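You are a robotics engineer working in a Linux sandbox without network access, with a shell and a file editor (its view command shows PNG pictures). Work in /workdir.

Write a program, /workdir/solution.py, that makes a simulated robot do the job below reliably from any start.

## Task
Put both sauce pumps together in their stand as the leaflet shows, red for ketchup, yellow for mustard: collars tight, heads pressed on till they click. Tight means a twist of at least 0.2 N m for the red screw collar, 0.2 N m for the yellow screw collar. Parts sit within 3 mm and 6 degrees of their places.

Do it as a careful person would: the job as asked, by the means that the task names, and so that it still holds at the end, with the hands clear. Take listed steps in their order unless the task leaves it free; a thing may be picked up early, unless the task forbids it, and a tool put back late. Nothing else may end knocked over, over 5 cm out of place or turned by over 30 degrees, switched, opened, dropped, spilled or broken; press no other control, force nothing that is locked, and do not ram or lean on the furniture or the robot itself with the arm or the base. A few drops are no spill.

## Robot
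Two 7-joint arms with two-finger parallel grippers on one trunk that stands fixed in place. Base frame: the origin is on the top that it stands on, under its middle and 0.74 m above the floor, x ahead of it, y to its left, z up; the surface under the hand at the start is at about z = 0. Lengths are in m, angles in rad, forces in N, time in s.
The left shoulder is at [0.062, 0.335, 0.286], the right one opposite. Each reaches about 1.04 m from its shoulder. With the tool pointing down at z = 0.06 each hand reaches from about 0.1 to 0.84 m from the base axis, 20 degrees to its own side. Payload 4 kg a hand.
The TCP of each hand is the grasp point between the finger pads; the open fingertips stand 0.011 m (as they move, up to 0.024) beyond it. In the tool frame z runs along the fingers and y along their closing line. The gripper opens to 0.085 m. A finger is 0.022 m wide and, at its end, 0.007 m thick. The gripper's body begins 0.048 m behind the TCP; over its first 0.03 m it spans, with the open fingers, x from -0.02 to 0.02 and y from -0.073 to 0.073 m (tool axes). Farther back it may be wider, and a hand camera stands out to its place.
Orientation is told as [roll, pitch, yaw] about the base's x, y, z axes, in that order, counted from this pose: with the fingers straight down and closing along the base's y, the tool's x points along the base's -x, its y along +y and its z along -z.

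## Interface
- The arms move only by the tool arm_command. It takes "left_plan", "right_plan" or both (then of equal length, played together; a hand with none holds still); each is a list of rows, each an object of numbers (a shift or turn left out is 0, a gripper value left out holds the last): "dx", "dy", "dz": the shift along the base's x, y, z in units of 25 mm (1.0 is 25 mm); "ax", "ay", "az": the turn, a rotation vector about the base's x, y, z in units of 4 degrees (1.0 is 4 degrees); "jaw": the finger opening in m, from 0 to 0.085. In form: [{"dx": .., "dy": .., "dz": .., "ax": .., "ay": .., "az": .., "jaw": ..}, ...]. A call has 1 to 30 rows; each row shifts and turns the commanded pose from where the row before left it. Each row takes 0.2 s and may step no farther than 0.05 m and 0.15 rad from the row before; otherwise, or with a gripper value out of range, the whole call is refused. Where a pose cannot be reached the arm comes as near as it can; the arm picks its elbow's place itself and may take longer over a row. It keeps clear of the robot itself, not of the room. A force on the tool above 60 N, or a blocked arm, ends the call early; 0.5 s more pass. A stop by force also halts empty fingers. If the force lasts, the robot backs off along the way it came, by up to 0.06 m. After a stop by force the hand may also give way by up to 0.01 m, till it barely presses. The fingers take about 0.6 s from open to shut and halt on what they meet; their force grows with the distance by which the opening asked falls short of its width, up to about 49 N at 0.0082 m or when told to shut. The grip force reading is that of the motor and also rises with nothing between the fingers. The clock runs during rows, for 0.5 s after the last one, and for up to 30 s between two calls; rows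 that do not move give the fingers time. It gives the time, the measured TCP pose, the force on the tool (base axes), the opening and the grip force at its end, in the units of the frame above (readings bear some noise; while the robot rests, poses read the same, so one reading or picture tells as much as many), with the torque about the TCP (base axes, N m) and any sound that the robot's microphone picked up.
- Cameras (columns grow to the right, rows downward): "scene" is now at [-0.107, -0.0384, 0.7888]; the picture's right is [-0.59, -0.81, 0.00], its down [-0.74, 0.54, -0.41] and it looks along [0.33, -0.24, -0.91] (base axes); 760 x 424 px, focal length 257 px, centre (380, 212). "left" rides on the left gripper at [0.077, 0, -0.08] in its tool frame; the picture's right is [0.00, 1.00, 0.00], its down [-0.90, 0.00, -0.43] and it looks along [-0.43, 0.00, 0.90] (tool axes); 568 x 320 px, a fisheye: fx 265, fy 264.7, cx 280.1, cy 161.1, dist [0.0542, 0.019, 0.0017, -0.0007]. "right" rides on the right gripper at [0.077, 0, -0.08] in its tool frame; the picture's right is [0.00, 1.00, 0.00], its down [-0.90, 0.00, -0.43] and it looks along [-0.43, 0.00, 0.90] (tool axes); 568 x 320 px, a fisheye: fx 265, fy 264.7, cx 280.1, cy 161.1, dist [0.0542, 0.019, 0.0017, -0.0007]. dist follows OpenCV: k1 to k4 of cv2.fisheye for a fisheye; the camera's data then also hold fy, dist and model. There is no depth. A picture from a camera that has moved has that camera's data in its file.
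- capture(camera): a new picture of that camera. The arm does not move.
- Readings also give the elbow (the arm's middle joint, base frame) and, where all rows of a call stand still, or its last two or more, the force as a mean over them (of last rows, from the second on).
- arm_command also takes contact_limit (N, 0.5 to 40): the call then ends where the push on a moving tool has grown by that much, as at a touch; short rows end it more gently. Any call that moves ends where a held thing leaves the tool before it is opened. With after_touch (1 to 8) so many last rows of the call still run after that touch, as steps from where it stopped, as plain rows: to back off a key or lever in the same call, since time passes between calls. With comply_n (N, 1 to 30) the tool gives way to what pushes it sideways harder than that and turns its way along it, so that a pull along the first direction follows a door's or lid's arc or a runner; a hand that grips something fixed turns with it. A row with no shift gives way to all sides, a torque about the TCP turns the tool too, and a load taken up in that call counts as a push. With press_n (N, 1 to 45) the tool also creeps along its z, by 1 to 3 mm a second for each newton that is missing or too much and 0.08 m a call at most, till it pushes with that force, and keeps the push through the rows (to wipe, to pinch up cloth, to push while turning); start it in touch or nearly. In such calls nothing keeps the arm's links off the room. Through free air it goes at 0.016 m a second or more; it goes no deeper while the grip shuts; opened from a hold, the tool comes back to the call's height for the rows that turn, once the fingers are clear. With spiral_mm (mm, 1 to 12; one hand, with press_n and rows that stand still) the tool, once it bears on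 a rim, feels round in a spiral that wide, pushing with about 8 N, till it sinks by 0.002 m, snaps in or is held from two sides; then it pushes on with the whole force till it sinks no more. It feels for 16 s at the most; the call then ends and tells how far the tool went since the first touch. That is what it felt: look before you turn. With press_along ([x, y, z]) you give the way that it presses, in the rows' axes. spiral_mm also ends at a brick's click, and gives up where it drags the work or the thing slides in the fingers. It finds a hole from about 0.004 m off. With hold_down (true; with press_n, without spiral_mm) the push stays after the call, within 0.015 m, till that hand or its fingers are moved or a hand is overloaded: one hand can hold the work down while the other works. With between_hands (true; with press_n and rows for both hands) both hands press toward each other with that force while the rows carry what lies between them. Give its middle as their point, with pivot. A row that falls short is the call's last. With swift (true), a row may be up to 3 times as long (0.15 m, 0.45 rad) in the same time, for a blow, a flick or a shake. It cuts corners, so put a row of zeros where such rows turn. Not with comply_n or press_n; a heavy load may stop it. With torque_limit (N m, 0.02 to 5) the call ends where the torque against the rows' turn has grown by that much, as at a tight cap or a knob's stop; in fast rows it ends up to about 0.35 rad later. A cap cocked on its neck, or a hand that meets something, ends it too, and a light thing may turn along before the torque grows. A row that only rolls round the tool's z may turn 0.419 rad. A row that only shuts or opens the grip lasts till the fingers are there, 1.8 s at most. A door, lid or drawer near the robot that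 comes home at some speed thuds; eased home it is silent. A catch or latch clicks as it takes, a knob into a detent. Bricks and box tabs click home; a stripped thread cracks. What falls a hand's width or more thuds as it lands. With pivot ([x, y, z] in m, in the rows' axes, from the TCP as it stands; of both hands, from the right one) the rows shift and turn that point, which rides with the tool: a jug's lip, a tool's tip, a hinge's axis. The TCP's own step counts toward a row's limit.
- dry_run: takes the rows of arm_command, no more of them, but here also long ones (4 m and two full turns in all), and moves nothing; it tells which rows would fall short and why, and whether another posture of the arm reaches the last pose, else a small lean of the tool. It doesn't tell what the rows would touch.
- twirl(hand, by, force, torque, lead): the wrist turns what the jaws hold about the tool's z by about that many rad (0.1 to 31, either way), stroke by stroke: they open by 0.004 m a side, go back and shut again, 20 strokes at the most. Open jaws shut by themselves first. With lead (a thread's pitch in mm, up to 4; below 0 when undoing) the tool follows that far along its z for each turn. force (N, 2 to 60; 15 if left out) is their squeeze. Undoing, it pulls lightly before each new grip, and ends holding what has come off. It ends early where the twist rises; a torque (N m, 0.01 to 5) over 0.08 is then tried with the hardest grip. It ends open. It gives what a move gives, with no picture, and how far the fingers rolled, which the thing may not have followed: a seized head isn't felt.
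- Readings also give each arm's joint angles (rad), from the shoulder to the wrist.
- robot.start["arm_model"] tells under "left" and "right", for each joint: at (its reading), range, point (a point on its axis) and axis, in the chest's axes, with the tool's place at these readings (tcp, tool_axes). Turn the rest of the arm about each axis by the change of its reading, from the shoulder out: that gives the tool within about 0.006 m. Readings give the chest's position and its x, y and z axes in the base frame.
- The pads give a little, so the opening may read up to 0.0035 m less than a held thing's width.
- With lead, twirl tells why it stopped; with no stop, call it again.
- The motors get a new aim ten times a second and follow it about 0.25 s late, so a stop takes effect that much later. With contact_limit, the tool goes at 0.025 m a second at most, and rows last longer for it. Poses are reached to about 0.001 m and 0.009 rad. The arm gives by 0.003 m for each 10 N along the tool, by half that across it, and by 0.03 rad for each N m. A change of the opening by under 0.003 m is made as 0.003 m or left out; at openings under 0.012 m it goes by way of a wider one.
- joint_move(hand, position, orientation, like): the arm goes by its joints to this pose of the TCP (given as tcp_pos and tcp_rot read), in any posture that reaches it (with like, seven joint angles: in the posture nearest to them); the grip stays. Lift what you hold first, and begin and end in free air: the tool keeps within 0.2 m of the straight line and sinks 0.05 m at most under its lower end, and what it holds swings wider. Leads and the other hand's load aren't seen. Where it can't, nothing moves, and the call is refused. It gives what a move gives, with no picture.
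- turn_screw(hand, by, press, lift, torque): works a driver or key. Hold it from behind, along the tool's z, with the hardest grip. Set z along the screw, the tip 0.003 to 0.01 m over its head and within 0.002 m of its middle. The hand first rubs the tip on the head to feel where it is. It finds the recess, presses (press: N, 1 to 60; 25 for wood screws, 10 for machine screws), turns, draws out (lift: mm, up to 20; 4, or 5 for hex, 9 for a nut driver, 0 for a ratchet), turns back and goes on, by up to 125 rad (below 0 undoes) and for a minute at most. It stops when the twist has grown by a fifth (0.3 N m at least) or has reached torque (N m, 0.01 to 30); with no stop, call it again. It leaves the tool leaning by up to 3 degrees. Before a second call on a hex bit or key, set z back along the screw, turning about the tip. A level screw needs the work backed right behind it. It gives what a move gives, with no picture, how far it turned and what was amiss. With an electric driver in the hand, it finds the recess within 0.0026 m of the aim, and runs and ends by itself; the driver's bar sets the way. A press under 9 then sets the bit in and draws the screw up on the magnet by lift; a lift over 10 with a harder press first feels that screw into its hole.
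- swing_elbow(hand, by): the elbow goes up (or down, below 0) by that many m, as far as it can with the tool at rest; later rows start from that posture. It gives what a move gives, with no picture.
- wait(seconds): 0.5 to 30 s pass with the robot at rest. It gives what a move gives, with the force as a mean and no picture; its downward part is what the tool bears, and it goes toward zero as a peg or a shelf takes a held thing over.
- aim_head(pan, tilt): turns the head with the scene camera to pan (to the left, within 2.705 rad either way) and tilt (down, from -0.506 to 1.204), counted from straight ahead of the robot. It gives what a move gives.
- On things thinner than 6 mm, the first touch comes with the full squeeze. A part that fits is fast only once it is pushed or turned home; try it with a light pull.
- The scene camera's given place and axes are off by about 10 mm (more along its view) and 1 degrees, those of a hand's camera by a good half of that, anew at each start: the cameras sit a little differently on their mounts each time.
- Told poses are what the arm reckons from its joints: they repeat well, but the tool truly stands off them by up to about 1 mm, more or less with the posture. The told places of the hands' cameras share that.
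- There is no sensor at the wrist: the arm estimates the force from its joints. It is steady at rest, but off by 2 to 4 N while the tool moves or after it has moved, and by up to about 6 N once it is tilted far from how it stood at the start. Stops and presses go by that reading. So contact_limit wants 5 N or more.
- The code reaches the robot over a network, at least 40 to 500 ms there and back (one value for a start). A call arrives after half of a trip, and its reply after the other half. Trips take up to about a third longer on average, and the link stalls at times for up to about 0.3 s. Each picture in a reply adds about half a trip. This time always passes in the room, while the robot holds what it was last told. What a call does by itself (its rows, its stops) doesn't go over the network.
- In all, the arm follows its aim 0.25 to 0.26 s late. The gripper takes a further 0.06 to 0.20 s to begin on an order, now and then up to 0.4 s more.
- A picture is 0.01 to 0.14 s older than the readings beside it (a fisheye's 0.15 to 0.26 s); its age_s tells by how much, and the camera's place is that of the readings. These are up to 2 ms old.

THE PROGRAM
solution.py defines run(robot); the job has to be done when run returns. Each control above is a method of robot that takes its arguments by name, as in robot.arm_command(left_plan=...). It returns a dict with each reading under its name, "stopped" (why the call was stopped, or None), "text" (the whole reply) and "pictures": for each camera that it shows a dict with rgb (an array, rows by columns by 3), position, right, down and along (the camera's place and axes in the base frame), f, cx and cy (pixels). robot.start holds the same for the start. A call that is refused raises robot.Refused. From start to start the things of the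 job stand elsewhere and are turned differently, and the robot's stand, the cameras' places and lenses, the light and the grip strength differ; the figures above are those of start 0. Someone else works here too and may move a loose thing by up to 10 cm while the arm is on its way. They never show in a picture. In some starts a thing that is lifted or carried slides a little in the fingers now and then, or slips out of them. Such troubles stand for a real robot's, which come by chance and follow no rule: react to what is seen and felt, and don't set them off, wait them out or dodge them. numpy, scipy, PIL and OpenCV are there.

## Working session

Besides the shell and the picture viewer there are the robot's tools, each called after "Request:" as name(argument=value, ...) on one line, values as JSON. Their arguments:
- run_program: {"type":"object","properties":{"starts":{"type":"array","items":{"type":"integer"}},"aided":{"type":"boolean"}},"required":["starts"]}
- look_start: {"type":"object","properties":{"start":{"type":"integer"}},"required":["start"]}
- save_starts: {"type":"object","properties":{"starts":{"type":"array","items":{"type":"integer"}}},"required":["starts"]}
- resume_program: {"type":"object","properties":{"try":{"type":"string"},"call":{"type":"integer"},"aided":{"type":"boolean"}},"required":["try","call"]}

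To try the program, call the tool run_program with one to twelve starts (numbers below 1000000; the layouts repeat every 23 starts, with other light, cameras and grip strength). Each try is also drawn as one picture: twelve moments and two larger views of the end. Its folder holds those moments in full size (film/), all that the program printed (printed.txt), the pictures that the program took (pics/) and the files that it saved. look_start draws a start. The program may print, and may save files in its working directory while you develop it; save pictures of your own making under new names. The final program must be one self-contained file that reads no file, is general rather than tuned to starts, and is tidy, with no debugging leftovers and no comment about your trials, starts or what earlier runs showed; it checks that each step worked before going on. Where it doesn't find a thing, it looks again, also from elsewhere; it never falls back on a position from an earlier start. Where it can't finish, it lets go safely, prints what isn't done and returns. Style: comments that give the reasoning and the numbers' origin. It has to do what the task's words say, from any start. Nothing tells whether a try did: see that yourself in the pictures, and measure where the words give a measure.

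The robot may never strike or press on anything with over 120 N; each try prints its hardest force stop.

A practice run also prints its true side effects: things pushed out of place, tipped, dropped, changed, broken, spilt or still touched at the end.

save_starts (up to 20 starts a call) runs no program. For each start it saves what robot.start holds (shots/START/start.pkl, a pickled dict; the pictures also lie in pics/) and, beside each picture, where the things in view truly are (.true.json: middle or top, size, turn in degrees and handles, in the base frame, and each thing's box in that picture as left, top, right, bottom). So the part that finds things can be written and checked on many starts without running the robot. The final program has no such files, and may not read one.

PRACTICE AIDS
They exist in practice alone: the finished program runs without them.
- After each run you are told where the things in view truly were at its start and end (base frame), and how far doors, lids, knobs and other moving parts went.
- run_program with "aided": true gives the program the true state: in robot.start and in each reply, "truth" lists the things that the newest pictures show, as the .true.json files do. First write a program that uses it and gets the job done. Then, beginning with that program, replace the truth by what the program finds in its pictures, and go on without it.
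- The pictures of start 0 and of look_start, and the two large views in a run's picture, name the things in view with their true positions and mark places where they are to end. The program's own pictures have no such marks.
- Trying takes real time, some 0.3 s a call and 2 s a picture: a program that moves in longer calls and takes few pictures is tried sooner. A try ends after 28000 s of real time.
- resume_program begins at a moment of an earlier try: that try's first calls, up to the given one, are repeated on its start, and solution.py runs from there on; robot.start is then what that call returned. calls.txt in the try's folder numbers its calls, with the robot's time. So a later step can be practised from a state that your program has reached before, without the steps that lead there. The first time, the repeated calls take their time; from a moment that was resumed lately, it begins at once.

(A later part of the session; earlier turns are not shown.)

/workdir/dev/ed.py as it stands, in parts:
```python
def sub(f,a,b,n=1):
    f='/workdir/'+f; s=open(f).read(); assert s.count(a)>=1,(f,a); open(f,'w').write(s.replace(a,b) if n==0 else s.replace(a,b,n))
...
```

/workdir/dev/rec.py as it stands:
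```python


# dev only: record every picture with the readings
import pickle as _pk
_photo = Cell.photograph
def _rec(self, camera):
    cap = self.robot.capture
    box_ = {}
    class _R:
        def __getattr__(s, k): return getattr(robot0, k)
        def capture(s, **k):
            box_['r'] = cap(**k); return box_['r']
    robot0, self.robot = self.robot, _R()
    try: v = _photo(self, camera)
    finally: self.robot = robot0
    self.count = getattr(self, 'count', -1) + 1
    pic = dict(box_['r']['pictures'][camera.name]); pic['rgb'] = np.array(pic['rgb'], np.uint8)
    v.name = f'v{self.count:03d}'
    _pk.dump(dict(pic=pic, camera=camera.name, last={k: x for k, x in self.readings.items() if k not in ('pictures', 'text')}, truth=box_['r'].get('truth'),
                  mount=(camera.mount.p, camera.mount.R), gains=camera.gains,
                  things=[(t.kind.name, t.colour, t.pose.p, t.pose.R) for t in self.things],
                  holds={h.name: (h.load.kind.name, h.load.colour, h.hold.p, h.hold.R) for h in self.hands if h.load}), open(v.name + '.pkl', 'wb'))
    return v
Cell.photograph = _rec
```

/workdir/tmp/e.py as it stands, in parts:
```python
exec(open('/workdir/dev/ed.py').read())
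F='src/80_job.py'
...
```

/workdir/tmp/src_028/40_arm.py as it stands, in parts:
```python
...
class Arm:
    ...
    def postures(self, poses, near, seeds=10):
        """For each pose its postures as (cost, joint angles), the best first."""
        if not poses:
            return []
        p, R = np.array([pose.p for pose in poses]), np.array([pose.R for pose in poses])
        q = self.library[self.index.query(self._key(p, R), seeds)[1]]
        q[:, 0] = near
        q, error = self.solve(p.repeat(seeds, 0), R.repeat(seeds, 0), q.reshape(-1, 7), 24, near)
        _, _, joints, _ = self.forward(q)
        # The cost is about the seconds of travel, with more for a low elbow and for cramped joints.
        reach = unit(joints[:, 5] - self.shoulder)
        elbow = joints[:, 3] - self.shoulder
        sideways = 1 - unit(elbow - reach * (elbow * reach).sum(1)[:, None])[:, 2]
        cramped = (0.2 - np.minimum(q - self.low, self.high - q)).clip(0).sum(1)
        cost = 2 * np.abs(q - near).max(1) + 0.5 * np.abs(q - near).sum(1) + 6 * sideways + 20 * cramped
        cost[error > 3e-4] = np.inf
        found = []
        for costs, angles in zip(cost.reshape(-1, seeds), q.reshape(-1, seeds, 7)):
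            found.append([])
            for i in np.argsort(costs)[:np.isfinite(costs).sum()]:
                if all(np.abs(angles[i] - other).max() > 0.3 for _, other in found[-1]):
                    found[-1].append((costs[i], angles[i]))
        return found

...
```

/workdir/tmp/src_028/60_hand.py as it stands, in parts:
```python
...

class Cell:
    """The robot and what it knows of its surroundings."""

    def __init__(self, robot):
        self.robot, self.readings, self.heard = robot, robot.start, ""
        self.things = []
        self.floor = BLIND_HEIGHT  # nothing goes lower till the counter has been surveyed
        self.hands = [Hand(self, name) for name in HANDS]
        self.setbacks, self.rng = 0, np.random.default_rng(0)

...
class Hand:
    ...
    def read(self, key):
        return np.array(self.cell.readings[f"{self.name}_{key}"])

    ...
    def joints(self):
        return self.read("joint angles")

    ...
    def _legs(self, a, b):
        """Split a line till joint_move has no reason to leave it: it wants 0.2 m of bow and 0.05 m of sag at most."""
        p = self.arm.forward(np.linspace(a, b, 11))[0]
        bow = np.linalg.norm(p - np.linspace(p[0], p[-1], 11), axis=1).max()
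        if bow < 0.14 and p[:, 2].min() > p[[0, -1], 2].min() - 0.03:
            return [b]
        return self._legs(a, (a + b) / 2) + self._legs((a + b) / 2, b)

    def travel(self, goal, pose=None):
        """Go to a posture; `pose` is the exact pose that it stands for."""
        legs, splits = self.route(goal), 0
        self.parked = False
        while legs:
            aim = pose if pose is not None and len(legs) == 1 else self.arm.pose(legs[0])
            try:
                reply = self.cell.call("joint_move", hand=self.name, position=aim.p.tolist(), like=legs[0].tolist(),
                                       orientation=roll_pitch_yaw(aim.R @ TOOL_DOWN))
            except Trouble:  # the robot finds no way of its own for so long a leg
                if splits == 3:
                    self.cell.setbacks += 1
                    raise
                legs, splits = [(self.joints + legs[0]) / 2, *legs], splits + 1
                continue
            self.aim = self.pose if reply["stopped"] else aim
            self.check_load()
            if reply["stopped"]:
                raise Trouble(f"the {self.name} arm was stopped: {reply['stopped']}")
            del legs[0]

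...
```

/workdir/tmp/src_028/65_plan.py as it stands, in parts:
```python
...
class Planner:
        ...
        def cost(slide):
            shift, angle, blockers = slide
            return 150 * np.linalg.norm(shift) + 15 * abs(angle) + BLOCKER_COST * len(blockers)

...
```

```bash
cd /workdir && cp -r src tmp/src_029 && cat > tmp/e1.py <<'E'
exec(open('/workdir/dev/ed.py').read())
sub('src/40_arm.py', """        # The cost is about the seconds of travel, with more for a low elbow and for cramped joints.
""", """        # The cost is about the seconds of travel, with more for a low elbow, cramped joints and a wrist that flips.
""")
sub('src/40_arm.py', """        cost[error > 3e-4] = np.inf
""", """        cost += 4 * (q[:, 5] * near[5] < 0)
        cost[error > 3e-4] = np.inf
""")
sub('src/60_hand.py', """class Cell:
""", """def midway(a, b):
    \"\"\"A posture about halfway between two. It shuns a stretched wrist, where a pose doesn't settle the joints.\"\"\"
    return max((a + share * (b - a) for share in (0.5, 0.33, 0.67)), key=lambda q: min(abs(q[5]), 0.4))


class Cell:
""")
sub('src/60_hand.py', "self._legs(a, (a + b) / 2) + self._legs((a + b) / 2, b)", "self._legs(a, midway(a, b)) + self._legs(midway(a, b), b)")
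sub('src/60_hand.py', "[(self.joints + legs[0]) / 2, *legs]", "[midway(self.joints, legs[0]), *legs]")
E
cat dev/ed.py; python3 tmp/e1.py && diff -r tmp/src_029 src; dev/build.sh dev && python3 dev/lint.py; cat tmp/plan.py | head -50; cat dev/par.sh
```

```text
def sub(f,a,b,n=1):
    f='/workdir/'+f; s=open(f).read(); assert s.count(a)>=1,(f,a); open(f,'w').write(s.replace(a,b) if n==0 else s.replace(a,b,n))
def between(f,a,b,new):
    f='/workdir/'+f; s=open(f).read(); i=s.index(a); j=s.index(b,i) if b else len(s); open(f,'w').write(s[:i]+new+s[j:])
diff -r tmp/src_029/40_arm.py src/40_arm.py
119c119
<         # The cost is about the seconds of travel, with more for a low elbow and for cramped joints.
---
>         # The cost is about the seconds of travel, with more for a low elbow, cramped joints and a wrist that flips.
124a125
>         cost += 4 * (q[:, 5] * near[5] < 0)
diff -r tmp/src_029/60_hand.py src/60_hand.py
18a19,23
> def midway(a, b):
>     """A posture about halfway between two. It shuns a stretched wrist, where a pose doesn't settle the joints."""
>     return max((a + share * (b - a) for share in (0.5, 0.33, 0.67)), key=lambda q: min(abs(q[5]), 0.4))
> 
> 
179c184
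<         return self._legs(a, (a + b) / 2) + self._legs((a + b) / 2, b)
---
>         return self._legs(a, midway(a, b)) + self._legs(midway(a, b), b)
194c199
<                 legs, splits = [(self.joints + legs[0]) / 2, *legs], splits + 1
---
>                 legs, splits = [midway(self.joints, legs[0]), *legs], splits + 1
2716 solution.py
exec(open('dev/lib.py').read())
class Fake:
    class Refused(Exception): pass
    def __init__(s,L): s.start=dict(start_of(L))
def setq(cell,hand,q):
    P=hand.arm.pose(q); r=cell.readings
    r[hand.name+'_joint angles']=q; r[hand.name+'_tcp_pos']=P.p; r[hand.name+'_tcp_rot']=Rotation.from_matrix(P.R@TOOL_DOWN).as_euler('xyz'); hand.aim=P
def travel(self,goal,pose=None):
    legs=self.route(goal); self.parked=False
    for q in legs: T[0]+=np.abs(q-self.joints).max()/.33+1; setq(self.cell,self,q)
Hand.travel=travel
def take(self,v):
    h=v.hand; h.other.park(); h.cell.readings[h.name+'_finger_gap']=np.float64(.085); h.travel(v.posture); self.cell.things.remove(v.part); h.load,h.hold=v.part,v.grip.tool.inverse(); h.cell.readings[h.name+'_finger_gap']=np.float64(v.grip.width)
    lean=np.arccos(min(1,-v.tool.axis[2]))/DEG
    OUT.append(f'{v.part.kind.name[:3]}{h.name[0].upper()}'+(f'{lean:.0f}' if lean>3 else '')+(f'(c{v.cost:.0f})' if v.cost>3 else '')+(f'(g{v.grip.cost:.0f})' if v.grip.cost>3 else ''))
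def leave(self,v):
    h=v.hand; h.travel(v.posture); p=h.load; h.load=None; p.pose=v.place.pose_near(v.tool@h.hold,p.kind); self.cell.things.append(p); h.cell.readings[h.name+'_finger_gap']=np.float64(.085)
    lean=np.arccos(min(1,-v.tool.axis[2]))/DEG
    OUT[-1]+=('>aside' if v.place.host not in self.built else '')+(f'>{lean:.0f}' if lean>3 else '')+(f'(c{v.cost:.0f})' if v.cost>3 else '')+(f'd{v.drop*1000:.0f}' if v.drop and VERB else '')
Job.take=take; Job.leave=leave; Job.inspect=lambda s,h,p,pl,c=0: pl.pose.inverse()@p.pose
Job.check_bore=lambda *a:None; Counter.lose=lambda *a:None; Job.tighten=Job.click=lambda s,x:None; Job.withdraw=lambda s:None; Counter.search_everywhere=lambda s:None
VERB=len(sys.argv)>2
import builtins
def print(*a,**k): builtins.print(*a,**k) if type(a[0]) is int else OUT.append('['+' '.join(map(str,a))+']')
for L in eval(sys.argv[1]):
    f=f'tmp/things{L}.pkl'; K={k.name:k for k in (*STEPS,STAND,LEAFLET)}
    job=Job(Fake(L)); OUT=[]; T=[0]
    if not os.path.exists(f):
        vs=views_of(RUNS[L],bal=False)
        for h in job.cell.hands: h.camera=[c for c in cams(vs) if c.name==h.name][0]
        job.counter.calibrate(vs); job.counter.gather(vs,*REACH)
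        pickle.dump([(t.kind.name,t.kind is BOARDS[1],t.colour,t.pose.p,t.pose.R) for t in job.cell.things+job.counter.hinted],open(f,'wb'))
        TT=truth_all(L,vs); bad=[f'{t}:{d*1000:.0f}' for t in TT for d in [min([np.linalg.norm(x.middle-(t.middle if t.true_tilt==0 else t.true_centre)) for x in job.cell.things if x.kind is t.kind]+[9])] if d>.005]
        print(L,'lost',*job.counter.lost,'bad',*bad,flush=True); continue
    job.cell.things=[Thing(K.get(n) or BOARDS[b],Pose(p,R),c) for n,b,c,p,R in pickle.load(open(f,'rb'))]
    job.counter.footprints=np.vstack([t.skin[:,:2] for t in job.cell.things])
    job.cell.floor=TRAVEL_HEIGHT; t0=time.time()
    job.counter.survey=lambda:[t for t in job.cell.things if t.kind is STAND][0]
    ATTEMPTS=1
    job.run()
    print(L,*OUT,f'travel {T[0]:.0f} cpu {time.time()-t0:.0f}',flush=True)
#!/bin/bash
# usage: par.sh script  -> runs layouts split over two processes
export OMP_NUM_THREADS=1 OPENBLAS_NUM_THREADS=1
A=${2:-"range(23)"}
timeout 570 python3 $1 "list($A)[0::2]" > tmp/o1 2>&1 & timeout 570 python3 $1 "list($A)[1::2]" > tmp/o2 2>&1; wait; cat tmp/o1 tmp/o2 | sort -n -s -k1,1
```

```bash
cd /workdir && sed -i 's/job.counter.footprints=np.vstack(\[t.skin\[:,:2\] for t in job.cell.things\])/job.counter.hull=Delaunay(np.vstack([t.skin[:,:2] for t in job.cell.things]))/' tmp/plan.py && dev/par.sh tmp/plan.py "range(23)" | cut -c1-330
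```

```text
0 jarR45(c6)(g27)>45 jarR30(c12)(g5)>30 lidL15(g4)>15 lidR30(g7)>30 barR barR75(c15)(g19)>75 balR15(g4)>15 balR15(g4)>15 sprR sprR15(g21)>75 pluR pluR15>15 colR9 colR heaR heaR travel 205 cpu 66
/workdir/tmp/plan.py:17: UserWarning: Gimbal lock detected. Setting third angle to zero since it is not possible to uniquely determine all angles.
  h=v.hand; h.travel(v.posture); p=h.load; h.load=None; p.pose=v.place.pose_near(v.tool@h.hold,p.kind); self.cell.things.append(p); h.cell.readings[h.name+'_finger_gap']=np.float64(.085)
/workdir/tmp/plan.py:13: UserWarning: Gimbal lock detected. Setting third angle to zero since it is not possible to uniquely determine all angles.
  h=v.hand; h.other.park(); h.cell.readings[h.name+'_finger_gap']=np.float64(.085); h.travel(v.posture); self.cell.things.remove(v.part); h.load,h.hold=v.part,v.grip.tool.inverse(); h.cell.readings[h.name+'_finger_gap']=np.float64(v.grip.width)
1 barL>aside jarR30(g5)>30 jarR(c6) lidR15(g4)>15 lidR15(g4)>15 barR barR balR balR sprR15(g4)>15 sprR pluL4(g26)>90 pluL colR15(g4)>15 colR heaR heaL travel 201 cpu 98
2 jarR15>15 jarR15>15 lidR15(g4)>15 lidR barR barR15>15 balR balR sprR15(g5)>15 sprR pluR30(g5)>30 pluR colR15(g4)>15 colR heaR heaR travel 139 cpu 71
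3 barR>aside jarR15>15 jarL lidR lidL barL barR balR balR sprL sprR pluR pluR colR colL heaL heaL travel 155 cpu 29
4 jarR15(g4)>15 jarR30(g23)>30 lidR15(g4)>15 lidR barR15>15 barR balR balR sprR sprR pluR pluR colR colR heaR heaR travel 164 cpu 45
5 jarR jarR15(g20)>15 lidR30(g7)>30 lidR15(g4)>15 barR barR balR balR sprR15(g4)>15 sprR pluR pluR15>15 colR20 colR heaR heaR travel 136 cpu 40
6 jarR15>15 jarR15>15 lidR30(g7)>30 lidR barR barR balR balR sprR sprR pluR15>15 pluR colR colR heaR heaR travel 141 cpu 31
7 barL>aside jarL jarR15>15 lidR30(g7)>30 lidR barR barR15>15 balR balR sprR sprR pluR15>15 pluR colR15(g4)>15 colR heaR heaL travel 149 cpu 36
8 jarL60(c10)(g16)>aside>60 jarL jarL30(c7)(g23)>30 lidL30(g7)>30 lidR barL barL balL15(g4)>15 balL sprL sprL30(g7)>30 pluL45(c6)(g9)>45 pluR15>15 colL colL heaL heaL15>15 travel 210 cpu 56
9 barL18>aside jarR jarR15(c4)(g5)>15 lidR15(g4)>15 lidL barL barL balR balR sprR sprR pluR pluL colL15(g4)>15 colL heaR15>15 heaR travel 172 cpu 51
10 barR>aside pluR45(c14)(g10)>aside>45 jarR15>15 jarR lidR30(g7)>30 lidR15(g4)>15 barR barR15>15 balR balR sprR sprR pluR pluR colR colR11 heaR heaR travel 158 cpu 51
11 jarR15>15 jarR(c3) lidR45(c6)(g11)>aside>45 lidR(c5) lidR barR barR balR balR sprR sprR pluR pluR colR15(g5)>15 colR heaR heaR travel 166 cpu 84
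12 colR(g15)>aside jarR30(g5)>30 jarR15>15 lidR lidL barL barR balR balR sprL60(c10)(g9)>30 sprR pluR pluR colR colR heaR heaL travel 152 cpu 39
13 jarR45(c15)(g13)>45 jarR45(c6)(g27)>45 lidR30(g7)>30 lidR30(g7)>30 barR barL11(c5)(g19)>75 balL balR sprR sprR pluR pluR colL20 colR heaL15(c3)>15 heaR travel 272 cpu 112
14 jarL(g4) jarR15(g5)>15 lidR15(g4)>15 lidR15(g4)>15 barR barR balR balR sprR sprR pluR pluL colR30(g7)>30 colR heaR heaR travel 137 cpu 49
15 jarR15>15 jarR(c5) lidR45(c6)(g11)>aside>45 lidR lidR barR barR30(g5)>30 balR balR sprR15(c4)(g4)>15 sprR pluR15>15 pluR colR colR(c7) heaR15>15 heaR15>15 travel 146 cpu 90
16 jarR jarR15(c6)>15 lidR30(g7)>30 lidR barR barR balR balR sprR sprL15(g4)>15 pluL34(c3)(g17)>60 pluL colL colL9 heaR15>15 heaR travel 153 cpu 65
18 sprR(c4)>aside jarL jarR15(g20)>15 lidR15(g4)>15 lidR15(g4)>15 barR barR balR balR sprR sprR15(g4)>15 pluR pluR colR colR heaR heaL travel 158 cpu 64
```

```bash
cd /workdir && dev/par.sh tmp/plan.py "[17,19,20,21,22]" | grep -v "Warning\|h=v.hand" | cut -c1-330; diff <(cat src/*.py dev/rec.py dev/log.py) solution.py && echo "dev build current"
```

```text
17 jarR jarR30(g5)>30 lidR30(g7)>30 lidR barR barR balR balR sprR sprR15(c5)(g4)>15 pluR pluR colR15(g4)>15 colR heaR15(g4)>15 heaR travel 149 cpu 63
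19 jarL jarR lidR30(g7)>30 lidR barR barR balR balR sprL sprR30(g7)>30 pluR pluR colR colR10 heaR15>15 heaR15>15 travel 141 cpu 64
20 jarR15(c9)>15 jarR60(c10)(g16)>aside>60 jarR lidL60(c10)(g15)>aside>60 lidL lidR(c6) barL barL balL balL15(g4)>15 sprL sprR30(c4)(g8)>30 pluL pluL colL7(g4)>15 colL heaL heaL travel 274 cpu 83
21 jarR jarR15(g21)>15 lidR30(g7)>30 lidR barR barR30(g5)>30 balR balR sprR sprR pluR pluR colR15(g4)>15 colR heaR heaR travel 142 cpu 32
22 pluL15(c4)>aside>15 jarR30(g5)>30 jarR15>15 lidR45(c6)(g11)>aside>45 lidR lidR barR barR balR balR sprR sprR pluR pluR colR15(g4)>15 colR heaR heaR travel 144 cpu 62
dev build current
```

Request:
run_program(starts=[220,221,222,223,224,225,226,227,228,229,230,231])

```text
start 220: the program ran to its end; ended at 1687 s after 932 calls; force stops 0; side effects: none; picture: runs/030_start220/film.png
truly, at the start (base frame, m): sauce jar middle [0.028, -0.11, 0.05], turned 107.0 degrees; red jar lid middle [-0.042, -0.213, 0.013], turned 100.0 degrees; pump barrel middle [0.287, -0.085, 0.023], turned 121.0 degrees; valve ball middle [0.26, -0.116, 0.027], turned 2.0 degrees; pump spring middle [0.349, -0.288, 0.02], turned -49.0 degrees; red plunger middle [0.254, 0.011, 0.033], turned -57.0 degrees; sauce jar middle [0.882, -0.055, 0.05], turned -165.0 degrees; yellow jar lid middle [0.908, -0.181, 0.013], turned 105.0 degrees; pump barrel middle [0.538, -0.02, 0.057], turned -99.0 degrees; valve ball middle [0.67, -0.168, 0.027], turned 4.0 degrees; pump spring middle [0.555, -0.25, 0.02], turned -90.0 degrees; yellow plunger middle [0.468, -0.289, 0.033], turned 143.0 degrees; red screw collar middle [0.211, -0.151, 0.019], turned -107.0 degrees; red pump head middle [0.192, -0.291,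 0.015], turned 77.0 degrees; yellow screw collar middle [0.694, -0.027, 0.012], turned 180.0 degrees; yellow pump head middle [0.725, -0.298, 0.015], turned -138.0 degrees
truly, at the end (base frame, m): sauce jar middle [0.398, -0.15, 0.056], turned 1.0 degrees; red jar lid middle [0.398, -0.15, 0.112], turned -1.0 degrees; red plunger middle [0.399, -0.15, 0.142], turned -107.0 degrees; sauce jar middle [0.502, -0.151, 0.056], turned 180.0 degrees; yellow jar lid middle [0.502, -0.151, 0.112], turned -180.0 degrees; yellow plunger middle [0.501, -0.15, 0.142], turned 155.0 degrees; red screw collar middle [0.398, -0.15, 0.125], turned -58.0 degrees; red pump head middle [0.399, -0.181, 0.178], turned 0.0 degrees; yellow screw collar middle [0.502, -0.151, 0.125], turned 180.0 degrees; yellow pump head middle [0.501, -0.181, 0.178], turned 0.0 degrees
red collar: the red collar is not where it was
red pump: done
yellow pump: done

start 221: the program ran to its end; ended at 1650 s after 832 calls; force stops 0; side effects: none; picture: runs/030_start221/film.png
truly, at the start (base frame, m): sauce jar middle [0.667, -0.245, 0.05], turned 145.0 degrees; red jar lid middle [0.777, -0.153, 0.013], turned -63.0 degrees; pump barrel middle [0.336, -0.147, 0.057], turned 40.0 degrees; valve ball middle [0.539, -0.095, 0.027], turned 144.0 degrees; pump spring middle [0.498, -0.224, 0.02], turned -156.0 degrees; red plunger middle [0.438, -0.325, 0.033], turned 73.0 degrees; sauce jar middle [0.359, 0.237, 0.05], turned 156.0 degrees; yellow jar lid middle [0.219, 0.359, 0.013], turned 147.0 degrees; pump barrel middle [0.429, 0.011, 0.063], turned 115.0 degrees; valve ball middle [0.258, 0.14, 0.027], turned 148.0 degrees; pump spring middle [0.491, 0.094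, 0.02], turned -95.0 degrees; yellow plunger middle [0.407, 0.329, 0.033], turned -79.0 degrees; red screw collar middle [0.872, -0.266, 0.012], turned 164.0 degrees; red pump head middle [0.666, -0.061, 0.015], turned -9.0 degrees; yellow screw collar middle [0.274, -0.03, 0.012], turned -94.0 degrees; yellow pump head middle [0.428, 0.157, 0.015], turned -19.0 degrees
truly, at the end (base frame, m): sauce jar middle [0.389, 0.036, 0.056], turned 135.0 degrees; red jar lid middle [0.461, -0.036, 0.112], turned -45.0 degrees; pump barrel middle [0.389, 0.036, 0.071], turned 50.0 degrees; valve ball middle [0.46, -0.036, 0.073], turned 145.0 degrees; pump spring middle [0.498, -0.224, 0.02], turned -156.0 degrees; red plunger middle [0.438, -0.325, 0.033], turned 73.0 degrees; sauce jar middle [0.461, -0.036, 0.056], turned 135.0 degrees; yellow jar lid middle [0.389, 0.036, 0.112], turned 135.0 degrees; pump barrel middle [0.46, -0.036, 0.071], turned -171.0 degrees; pump spring middle [0.447, 0.088, 0.009], turned 45.0 degrees; yellow plunger middle [0.407, 0.329, 0.033], turned -79.0 degrees; red screw collar middle [0.872, -0.266, 0.012], turned 164.0 degrees; red pump head middle [0.666, -0.061, 0.015], turned -9.0 degrees; yellow screw collar middle [0.274, -0.03, 0.012], turned -94.0 degrees; yellow pump head middle [0.428, 0.157, 0.015], turned -19.0 degrees
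red barrel: the spring and the barrel is not where it was
red barrel: the barrel lies otherwise than it seemed from afar
red spring: no hand can move the spring
red spring: no hand can move the spring
red spring: no hand can move the spring
red spring: no hand can move the spring
red spring: no hand can move the spring
red spring: no hand can move the spring
red spring: no hand can move the spring
red spring: no hand can move the spring
yellow spring: no hand can move the spring
yellow spring: no hand can move the spring
yellow spring: no hand can move the spring
yellow spring: no hand can move the spring
yellow spring: no hand can move the spring
yellow spring: no hand can move the spring
yellow spring: no hand can move the spring
yellow spring: no hand can move the spring
red spring: no hand can move the spring
red spring: no hand can move the spring
red spring: no hand can move the spring
red spring: no hand can move the spring
red spring: no hand can move the spring
red spring: no hand can move the spring
red spring: no hand can move the spring
red spring: no hand can move the spring
yellow spring: no hand can move the spring
yellow spring: no hand can move the spring
yellow spring: no hand can move the spring
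yellow spring: no hand can move the spring
yellow spring: no hand can move the spring
yellow spring: no hand can move the spring
yellow spring: no hand can move the spring
yellow spring: no hand can move the spring
red pump: not done: spring, plunger, collar, head
yellow pump: not done: spring, plunger, collar, head

start 222: the program ran to its end; ended at 1557 s after 966 calls; force stops 0; side effects: none; picture: runs/030_start222/film.png
truly, at the start (base frame, m): sauce jar middle [0.747, -0.413, 0.05], turned 3.0 degrees; red jar lid middle [0.923, -0.347, 0.013], turned -142.0 degrees; pump barrel middle [0.824, -0.168, 0.057], turned -114.0 degrees; valve ball middle [0.608, -0.236, 0.027], turned 115.0 degrees; pump spring middle [0.593, -0.11, 0.026], turned 42.0 degrees; red plunger middle [0.789, -0.11, 0.033], turned -112.0 degrees; sauce jar middle [0.112, 0.175, 0.05], turned -11.0 degrees; yellow jar lid middle [0.392, 0.246, 0.013], turned -10.0 degrees; pump barrel middle [0.496, 0.174, 0.057], turned -134.0 degrees; valve ball middle [0.341, 0.11, 0.027], turned 137.0 degrees; pump spring middle [0.243, -0.018, 0.02], turned -143.0 degrees; yellow plunger middle [0.556, 0.033, 0.033], turned 103.0 degrees; red screw collar middle [0.459, -0.211, 0.012], turned 148.0 degrees; red pump head middle [0.712, -0.056, 0.015], turned -180.0 degrees; yellow screw collar middle [0.192, 0.259, 0.012], turned -176.0 degrees; yellow pump head middle [0.267, 0.333, 0.015], turned 43.0 degrees
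truly, at the end (base frame, m): sauce jar middle [0.532, -0.109, 0.056], turned -45.0 degrees; red jar lid middle [0.532, -0.109, 0.112], turned -46.0 degrees; sauce jar middle [0.458, -0.034, 0.056], turned 136.0 degrees; yellow jar lid middle [0.458, -0.034, 0.112], turned -45.0 degrees; pump barrel middle [0.532, -0.109, 0.07], turned -154.0 degrees; valve ball middle [0.458, -0.035, 0.073], turned 56.0 degrees; pump spring middle [0.459, -0.034, 0.089], turned 157.0 degrees; yellow plunger middle [0.458, -0.035, 0.142], turned 108.0 degrees; red screw collar middle [0.532, -0.109, 0.125], turned 135.0 degrees; red pump head middle [0.553, -0.087, 0.179], turned 135.0 degrees; yellow screw collar middle [0.458, -0.034, 0.125], turned 171.0 degrees; yellow pump head middle [0.479, -0.013, 0.179], turned 135.0 degrees
red spring: the spring is not where it was
red pump: done
yellow pump: done

start 223: the program ran to its end; ended at 1444 s after 875 calls; force stops 0; side effects: none; picture: runs/030_start223/film.png
truly, at the start (base frame, m): sauce jar middle [0.696, -0.433, 0.05], turned 65.0 degrees; red jar lid middle [0.859, -0.194, 0.013], turned 107.0 degrees; pump barrel middle [0.648, -0.046, 0.057], turned 148.0 degrees; valve ball middle [0.681, -0.194, 0.027], turned 145.0 degrees; pump spring middle [0.47, -0.337, 0.02], turned -15.0 degrees; red plunger middle [0.597, -0.011, 0.008], turned 136.0 degrees; sauce jar middle [0.075, 0.158, 0.05], turned 39.0 degrees; yellow jar lid middle [0.315, 0.25, 0.013], turned 12.0 degrees; pump barrel middle [0.549, -0.162, 0.063], turned 47.0 degrees; valve ball middle [0.314, 0.016, 0.027], turned 133.0 degrees; pump spring middle [0.316, 0.412, 0.02], turned -173.0 degrees; yellow plunger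 middle [0.418, -0.151, 0.033], turned 29.0 degrees; red screw collar middle [0.46, -0.247, 0.012], turned 19.0 degrees; red pump head middle [0.735, -0.084, 0.015], turned -19.0 degrees; yellow screw collar middle [0.448, 0.068, 0.015], turned -38.0 degrees; yellow pump head middle [0.478, 0.165, 0.015], turned 0.0 degrees
truly, at the end (base frame, m): sauce jar middle [0.532, -0.108, 0.056], turned 136.0 degrees; red jar lid middle [0.531, -0.108, 0.112], turned 135.0 degrees; red plunger middle [0.531, -0.108, 0.142], turned 134.0 degrees; sauce jar middle [0.458, -0.034, 0.056], turned -44.0 degrees; yellow jar lid middle [0.457, -0.035, 0.112], turned -44.0 degrees; yellow plunger middle [0.457, -0.034, 0.142], turned 34.0 degrees; red screw collar middle [0.531, -0.108, 0.125], turned 19.0 degrees; red pump head middle [0.552, -0.087, 0.179], turned 135.0 degrees; yellow screw collar middle [0.457, -0.035, 0.125], turned -35.0 degrees; yellow pump head middle [0.478, -0.012, 0.179], turned 136.0 degrees
red head: the red head is not where it was
red pump: done
yellow pump: done

start 224: the program ran to its end; ended at 1452 s after 867 calls; force stops 0; side effects: none; picture: runs/030_start224/film.png
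truly, at the start (base frame, m): sauce jar middle [0.746, -0.494, 0.05], turned 157.0 degrees; red jar lid middle [0.857, -0.318, 0.013], turned -132.0 degrees; pump barrel middle [0.684, -0.134, 0.057], turned -50.0 degrees; valve ball middle [0.622, -0.183, 0.027], turned 127.0 degrees; pump spring middle [0.458, -0.164, 0.02], turned 130.0 degrees; red plunger middle [0.522, -0.416, 0.033], turned -5.0 degrees; sauce jar middle [0.403, 0.181, 0.05], turned 58.0 degrees; yellow jar lid middle [0.281, 0.272, 0.013], turned 3.0 degrees; pump barrel middle [0.184, 0.198, 0.057], turned -108.0 degrees; valve ball middle [0.37, 0.025, 0.027], turned 134.0 degrees; pump spring middle [0.166, 0.355, 0.02], turned 148.0 degrees; yellow plunger middle [0.349, -0.149, 0.033], turned 34.0 degrees; red screw collar middle [0.768, -0.34, 0.012], turned -168.0 degrees; red pump head middle [0.803, -0.182, 0.015], turned 11.0 degrees; yellow screw collar middle [0.158, 0.066, 0.012], turned 123.0 degrees; yellow pump head middle [0.663, -0.036, 0.015], turned -138.0 degrees
truly, at the end (base frame, m): sauce jar middle [0.458, -0.034, 0.056], turned 135.0 degrees; red jar lid middle [0.532, -0.108, 0.112], turned -45.0 degrees; pump barrel middle [0.531, -0.108, 0.07], turned -51.0 degrees; pump spring middle [0.532, -0.107, 0.089], turned 134.0 degrees; red plunger middle [0.531, -0.108, 0.142], turned 21.0 degrees; sauce jar middle [0.531, -0.108, 0.056], turned -44.0 degrees; yellow jar lid middle [0.458, -0.034, 0.112], turned -46.0 degrees; valve ball middle [0.531, -0.108, 0.073], turned 100.0 degrees; yellow plunger middle [0.457, -0.035, 0.142], turned 36.0 degrees; red screw collar middle [0.532, -0.108, 0.125], turned -154.0 degrees; red pump head middle [0.552, -0.086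, 0.179], turned 135.0 degrees; yellow screw collar middle [0.458, -0.034, 0.125], turned 59.0 degrees; yellow pump head middle [0.479, -0.013, 0.179], turned 135.0 degrees
yellow jar: the jar is not where it was
red pump: done
yellow pump: done

start 225: the program ran to its end; ended at 1684 s after 940 calls; force stops 0; side effects: none; picture: runs/030_start225/film.png
truly, at the start (base frame, m): sauce jar middle [0.812, -0.369, 0.05], turned 180.0 degrees; red jar lid middle [0.701, 0.0, 0.013], turned 58.0 degrees; pump barrel middle [0.649, -0.427, 0.057], turned 7.0 degrees; valve ball middle [0.66, -0.164, 0.027], turned 133.0 degrees; pump spring middle [0.79, -0.088, 0.02], turned -78.0 degrees; red plunger middle [0.465, -0.211, 0.033], turned 76.0 degrees; sauce jar middle [0.365, 0.297, 0.05], turned -114.0 degrees; yellow jar lid middle [0.174, 0.261, 0.013], turned 143.0 degrees; pump barrel middle [0.375, -0.133, 0.057], turned -35.0 degrees; valve ball middle [0.375, 0.128, 0.027], turned 168.0 degrees; pump spring middle [0.481, -0.034, 0.026], turned -62.0 degrees; yellow plunger middle [0.466, 0.161, 0.033], turned 76.0 degrees; red screw collar middle [0.63, -0.054, 0.012], turned -76.0 degrees; red pump head middle [0.539, -0.416, 0.015], turned -31.0 degrees; yellow screw collar middle [0.231, -0.001, 0.012], turned 30.0 degrees; yellow pump head middle [0.565, 0.123, 0.015], turned -80.0 degrees
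truly, at the end (base frame, m): sauce jar middle [0.458, -0.032, 0.056], turned 135.0 degrees; red jar lid middle [0.531, -0.108, 0.112], turned 134.0 degrees; red plunger middle [0.531, -0.108, 0.142], turned 88.0 degrees; sauce jar middle [0.532, -0.108, 0.056], turned 135.0 degrees; yellow jar lid middle [0.458, -0.032, 0.112], turned 134.0 degrees; yellow plunger middle [0.458, -0.033, 0.142], turned 54.0 degrees; red screw collar middle [0.531, -0.108, 0.125], turned -97.0 degrees; red pump head middle [0.552, -0.087, 0.178], turned 134.0 degrees; yellow screw collar middle [0.458, -0.032, 0.125], turned -3.0 degrees; yellow pump head middle [0.48, -0.011, 0.178], turned 135.0 degrees
red jar: the spring is not where it was
yellow lid: the yellow lid is not where it was
yellow spring: the spring is not where it was
red pump: done
yellow pump: done

start 226: the program ran to its end; ended at 1671 s after 946 calls; force stops 0; side effects: none; picture: runs/030_start226/film.png
truly, at the start (base frame, m): sauce jar middle [0.719, -0.49, 0.05], turned -124.0 degrees; red jar lid middle [0.872, -0.367, 0.013], turned -67.0 degrees; pump barrel middle [0.406, 0.021, 0.057], turned 158.0 degrees; valve ball middle [0.604, -0.179, 0.027], turned 141.0 degrees; pump spring middle [0.856, -0.268, 0.02], turned -34.0 degrees; red plunger middle [0.603, -0.372, 0.033], turned 68.0 degrees; sauce jar middle [0.426, 0.185, 0.05], turned -160.0 degrees; yellow jar lid middle [0.286, 0.267, 0.013], turned 44.0 degrees; pump barrel middle [0.552, 0.056, 0.057], turned -73.0 degrees; valve ball middle [0.35, 0.06, 0.027], turned 135.0 degrees; pump spring middle [0.449, 0.275, 0.02], turned 14.0 degrees; yellow plunger middle [0.475, 0.092, 0.033], turned 102.0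 degrees; red screw collar middle [0.648, -0.04, 0.012], turned -96.0 degrees; red pump head middle [0.747, -0.136, 0.015], turned -3.0 degrees; yellow screw collar middle [0.229, 0.041, 0.018], turned -70.0 degrees; yellow pump head middle [0.127, 0.15, 0.015], turned 128.0 degrees
truly, at the end (base frame, m): sauce jar middle [0.457, -0.033, 0.056], turned -45.0 degrees; red jar lid middle [0.533, -0.108, 0.112], turned -46.0 degrees; pump barrel middle [0.533, -0.108, 0.071], turned 137.0 degrees; valve ball middle [0.533, -0.108, 0.073], turned 16.0 degrees; pump spring middle [0.456, -0.035, 0.089], turned 20.0 degrees; red plunger middle [0.533, -0.108, 0.142], turned 98.0 degrees; sauce jar middle [0.533, -0.108, 0.056], turned 135.0 degrees; yellow jar lid middle [0.457, -0.033, 0.112], turned -45.0 degrees; pump barrel middle [0.457, -0.034, 0.071], turned -79.0 degrees; pump spring middle [0.533, -0.108, 0.089], turned -33.0 degrees; yellow plunger middle [0.456, -0.034, 0.142], turned 109.0 degrees; red screw collar middle [0.533, -0.108, 0.125], turned -112.0 degrees; red pump head middle [0.555, -0.087, 0.178], turned 134.0 degrees; yellow screw collar middle [0.457, -0.033, 0.125], turned -132.0 degrees; yellow pump head middle [0.478, -0.012, 0.179], turned 135.0 degrees
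red pump: done
yellow pump: done

start 227: the program ran to its end; ended at 2037 s after 960 calls; force stops 0; side effects: none; picture: runs/030_start227/film.png
truly, at the start (base frame, m): sauce jar middle [1.016, 0.037, 0.05], turned 108.0 degrees; red jar lid middle [1.031, 0.203, 0.013], turned -168.0 degrees; pump barrel middle [0.637, 0.017, 0.057], turned -149.0 degrees; pump spring middle [0.714, 0.229, 0.02], turned 74.0 degrees; red plunger middle [0.728, 0.286, 0.033], turned -115.0 degrees; sauce jar middle [0.119, 0.057, 0.05], turned -174.0 degrees; yellow jar lid middle [0.202, 0.33, 0.013], turned 144.0 degrees; pump barrel middle [0.367, -0.019, 0.057], turned -54.0 degrees; valve ball middle [0.328, 0.154, 0.027], turned 147.0 degrees; pump spring middle [0.078, 0.212, 0.02], turned -52.0 degrees; yellow plunger middle [0.393, 0.214, 0.033], turned 0.0 degrees; red screw collar middle [0.684, 0.119, 0.015], turned -167.0 degrees; red pump head middle [0.558, 0.031, 0.015], turned -154.0 degrees; yellow screw collar middle [0.403, 0.312, 0.012], turned -103.0 degrees; yellow pump head middle [0.529, 0.265, 0.015], turned 123.0 degrees; leaflet middle [0.683, -0.156, 0.133], turned -177.0 degrees
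truly, at the end (base frame, m): sauce jar middle [0.498, 0.15, 0.056], turned 0.0 degrees; red jar lid middle [0.601, 0.149, 0.112], turned -180.0 degrees; sauce jar middle [0.601, 0.15, 0.056], turned 0.0 degrees; yellow jar lid middle [0.498, 0.15, 0.112], turned 179.0 degrees; red screw collar middle [0.601, 0.149, 0.125], turned -159.0 degrees; red pump head middle [0.6, 0.18, 0.178], turned 180.0 degrees; yellow screw collar middle [0.498, 0.15, 0.125], turned -150.0 degrees; yellow pump head middle [0.497, 0.181, 0.178], turned 180.0 degrees
red lid: the red lid lies otherwise than it seemed from afar
red pump: done
yellow pump: done

start 228: the program ran to its end; ended at 1384 s after 843 calls; force stops 0; side effects: none; picture: runs/030_start228/film.png
truly, at the start (base frame, m): sauce jar middle [0.826, -0.383, 0.05], turned -6.0 degrees; red jar lid middle [0.871, -0.225, 0.013], turned -127.0 degrees; pump barrel middle [0.83, -0.137, 0.057], turned -137.0 degrees; valve ball middle [0.601, -0.237, 0.027], turned 136.0 degrees; pump spring middle [0.468, -0.211, 0.02], turned 139.0 degrees; red plunger middle [0.492, -0.256, 0.033], turned 151.0 degrees; sauce jar middle [0.453, 0.141, 0.05], turned 56.0 degrees; yellow jar lid middle [0.299, 0.268, 0.013], turned 140.0 degrees; pump barrel middle [0.672, -0.129, 0.057], turned 62.0 degrees; valve ball middle [0.354, 0.056, 0.027], turned 137.0 degrees; pump spring middle [0.418, -0.183, 0.02], turned 103.0 degrees; yellow plunger middle [0.578, 0.127, 0.033], turned -37.0 degrees; red screw collar middle [0.739, -0.099, 0.012], turned -5.0 degrees; red pump head middle [0.574, -0.493, 0.015], turned 26.0 degrees; yellow screw collar middle [0.366, -0.141, 0.012], turned 82.0 degrees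; yellow pump head middle [0.532, 0.055, 0.015], turned 101.0 degrees
truly, at the end (base frame, m): sauce jar middle [0.458, -0.035, 0.056], turned 136.0 degrees; red jar lid middle [0.532, -0.108, 0.112], turned -46.0 degrees; pump barrel middle [0.458, -0.035, 0.07], turned -69.0 degrees; valve ball middle [0.458, -0.035, 0.073], turned -111.0 degrees; pump spring middle [0.458, -0.035, 0.089], turned 132.0 degrees; red plunger middle [0.531, -0.108, 0.142], turned 165.0 degrees; sauce jar middle [0.532, -0.108, 0.056], turned -45.0 degrees; yellow jar lid middle [0.458, -0.035, 0.112], turned 136.0 degrees; pump barrel middle [0.532, -0.108, 0.07], turned 55.0 degrees; pump spring middle [0.531, -0.108, 0.089], turned 97.0 degrees; yellow plunger middle [0.458, -0.035, 0.142], turned -54.0 degrees; red screw collar middle [0.532, -0.108, 0.125], turned 14.0 degrees; red pump head middle [0.553, -0.086, 0.178], turned 134.0 degrees; yellow screw collar middle [0.458, -0.035, 0.125], turned 85.0 degrees; yellow pump head middle [0.48, -0.014, 0.178], turned 135.0 degrees
red pump: done
yellow pump: done

start 229: the program ran to its end; ended at 1636 s after 979 calls; force stops 0; side effects: none; picture: runs/030_start229/film.png
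truly, at the start (base frame, m): sauce jar middle [0.843, -0.345, 0.05], turned 121.0 degrees; red jar lid middle [0.926, -0.259, 0.013], turned 39.0 degrees; pump barrel middle [0.548, -0.212, 0.057], turned -157.0 degrees; valve ball middle [0.635, -0.221, 0.027], turned 142.0 degrees; pump spring middle [0.689, -0.092, 0.02], turned 86.0 degrees; red plunger middle [0.465, -0.114, 0.039], turned -162.0 degrees; sauce jar middle [0.069, 0.203, 0.05], turned 38.0 degrees; yellow jar lid middle [0.512, 0.131, 0.013], turned -84.0 degrees; pump barrel middle [0.384, -0.169, 0.057], turned -69.0 degrees; valve ball middle [0.352, 0.079, 0.027], turned 130.0 degrees; pump spring middle [0.323, 0.219, 0.02], turned -69.0 degrees; yellow plunger middle [0.303, -0.049, 0.033], turned -1.0 degrees; red screw collar middle [0.746, -0.126, 0.012], turned 6.0 degrees; red pump head middle [0.602, -0.371, 0.015], turned 48.0 degrees; yellow screw collar middle [0.246, -0.01, 0.012], turned -137.0 degrees; yellow pump head middle [0.583, -0.005, 0.015], turned 76.0 degrees
truly, at the end (base frame, m): sauce jar middle [0.532, -0.109, 0.056], turned 135.0 degrees; red jar lid middle [0.532, -0.109, 0.112], turned 134.0 degrees; pump barrel middle [0.458, -0.034, 0.071], turned -98.0 degrees; red plunger middle [0.532, -0.109, 0.142], turned -171.0 degrees; sauce jar middle [0.459, -0.034, 0.056], turned 135.0 degrees; yellow jar lid middle [0.459, -0.034, 0.112], turned -45.0 degrees; pump barrel middle [0.532, -0.109, 0.07], turned -50.0 degrees; yellow plunger middle [0.458, -0.035, 0.142], turned 20.0 degrees; red screw collar middle [0.532, -0.109, 0.125], turned 23.0 degrees; red pump head middle [0.554, -0.087, 0.179], turned 135.0 degrees; yellow screw collar middle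 [0.459, -0.034, 0.125], turned -151.0 degrees; yellow pump head middle [0.48, -0.013, 0.179], turned 135.0 degrees
red collar: the red collar is not where it was
red pump: done
yellow pump: done

start 230: the program ran to its end; ended at 1883 s after 956 calls; force stops 0; side effects: none; picture: runs/030_start230/film.png
truly, at the start (base frame, m): sauce jar middle [0.066, -0.161, 0.05], turned -20.0 degrees; red jar lid middle [0.207, -0.29, 0.013], turned 89.0 degrees; pump barrel middle [0.529, -0.284, 0.057], turned -83.0 degrees; valve ball middle [0.33, -0.11, 0.027], turned 15.0 degrees; pump spring middle [0.266, 0.001, 0.009], turned -5.0 degrees; red plunger middle [0.466, -0.03, 0.033], turned -17.0 degrees; sauce jar middle [0.955, -0.11, 0.05], turned -165.0 degrees; yellow jar lid middle [0.922, -0.297, 0.013], turned 79.0 degrees; pump barrel middle [1.05, -0.125, 0.057], turned 43.0 degrees; pump spring middle [0.586, -0.273, 0.02], turned -169.0 degrees; yellow plunger middle [0.789, -0.361, 0.033], turned -121.0 degrees; red screw collar middle [0.419, -0.121, 0.015], turned 98.0 degrees; red pump head middle [0.362, -0.288, 0.015], turned 175.0 degrees; yellow screw collar middle [0.554, -0.048, 0.012], turned 71.0 degrees; yellow pump head middle [0.762, -0.209, 0.015], turned 124.0 degrees; leaflet middle [0.418, 0.161, 0.133], turned -20.0 degrees
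truly, at the end (base frame, m): sauce jar middle [0.602, -0.149, 0.056], turned 1.0 degrees; red jar lid middle [0.499, -0.151, 0.112], turned 179.0 degrees; pump barrel middle [0.498, -0.15, 0.071], turned -72.0 degrees; valve ball middle [0.602, -0.149, 0.073], turned 52.0 degrees; pump spring middle [0.602, -0.148, 0.089], turned 9.0 degrees; red plunger middle [0.499, -0.15, 0.142], turned -33.0 degrees; sauce jar middle [0.499, -0.151, 0.056], turned -180.0 degrees; yellow jar lid middle [0.602, -0.149, 0.112], turned -180.0 degrees; pump barrel middle [0.602, -0.149, 0.071], turned 99.0 degrees; valve ball middle [0.498, -0.15, 0.073], turned -16.0 degrees; pump spring middle [0.499, -0.151, 0.089], turned 180.0 degrees; yellow plunger middle [0.602, -0.149, 0.142], turned -62.0 degrees; red screw collar middle [0.499, -0.151, 0.125], turned 70.0 degrees; red pump head middle [0.499, -0.181, 0.179], turned 1.0 degrees; yellow screw collar middle [0.602, -0.149, 0.125], turned 49.0 degrees; yellow pump head middle [0.601, -0.179, 0.178], turned 0.0 degrees
red lid: the red lid is not where it was
yellow collar: the yellow collar does not go into its place
red pump: done
yellow pump: done

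start 231: the program ran to its end; ended at 1515 s after 967 calls; force stops 0; side effects: none; picture: runs/030_start231/film.png
truly, at the start (base frame, m): sauce jar middle [0.839, -0.235, 0.05], turned 135.0 degrees; red jar lid middle [0.724, -0.135, 0.013], turned -154.0 degrees; pump barrel middle [0.39, -0.186, 0.057], turned 110.0 degrees; valve ball middle [0.617, -0.248, 0.027], turned 122.0 degrees; pump spring middle [0.728, -0.026, 0.02], turned 81.0 degrees; red plunger middle [0.362, -0.105, 0.008], turned -48.0 degrees; sauce jar middle [0.121, 0.138, 0.05], turned -168.0 degrees; yellow jar lid middle [0.201, 0.298, 0.013], turned 126.0 degrees; pump barrel middle [0.511, -0.063, 0.063], turned 126.0 degrees; valve ball middle [0.355, 0.038, 0.027], turned 150.0 degrees; pump spring middle [0.302, 0.231, 0.02], turned 49.0 degrees; yellow plunger middle [0.591, 0.074, 0.033], turned 135.0 degrees; red screw collar middle [0.819, -0.372, 0.012], turned 20.0 degrees; red pump head middle [0.645, 0.002, 0.015], turned 154.0 degrees; yellow screw collar middle [0.418, 0.188, 0.012], turned 109.0 degrees; yellow pump head middle [0.535, 0.128, 0.015], turned -67.0 degrees
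truly, at the end (base frame, m): sauce jar middle [0.532, -0.107, 0.056], turned 136.0 degrees; red jar lid middle [0.532, -0.107, 0.112], turned 136.0 degrees; sauce jar middle [0.459, -0.034, 0.056], turned 135.0 degrees; yellow jar lid middle [0.459, -0.034, 0.112], turned 134.0 degrees; red screw collar middle [0.532, -0.107, 0.125], turned 81.0 degrees; red pump head middle [0.554, -0.086, 0.179], turned 136.0 degrees; yellow screw collar middle [0.459, -0.034, 0.125], turned 68.0 degrees; yellow pump head middle [0.481, -0.012, 0.179], turned 135.0 degrees
red lid: the red lid slipped out of the fingers
red pump: done
yellow pump: done
```

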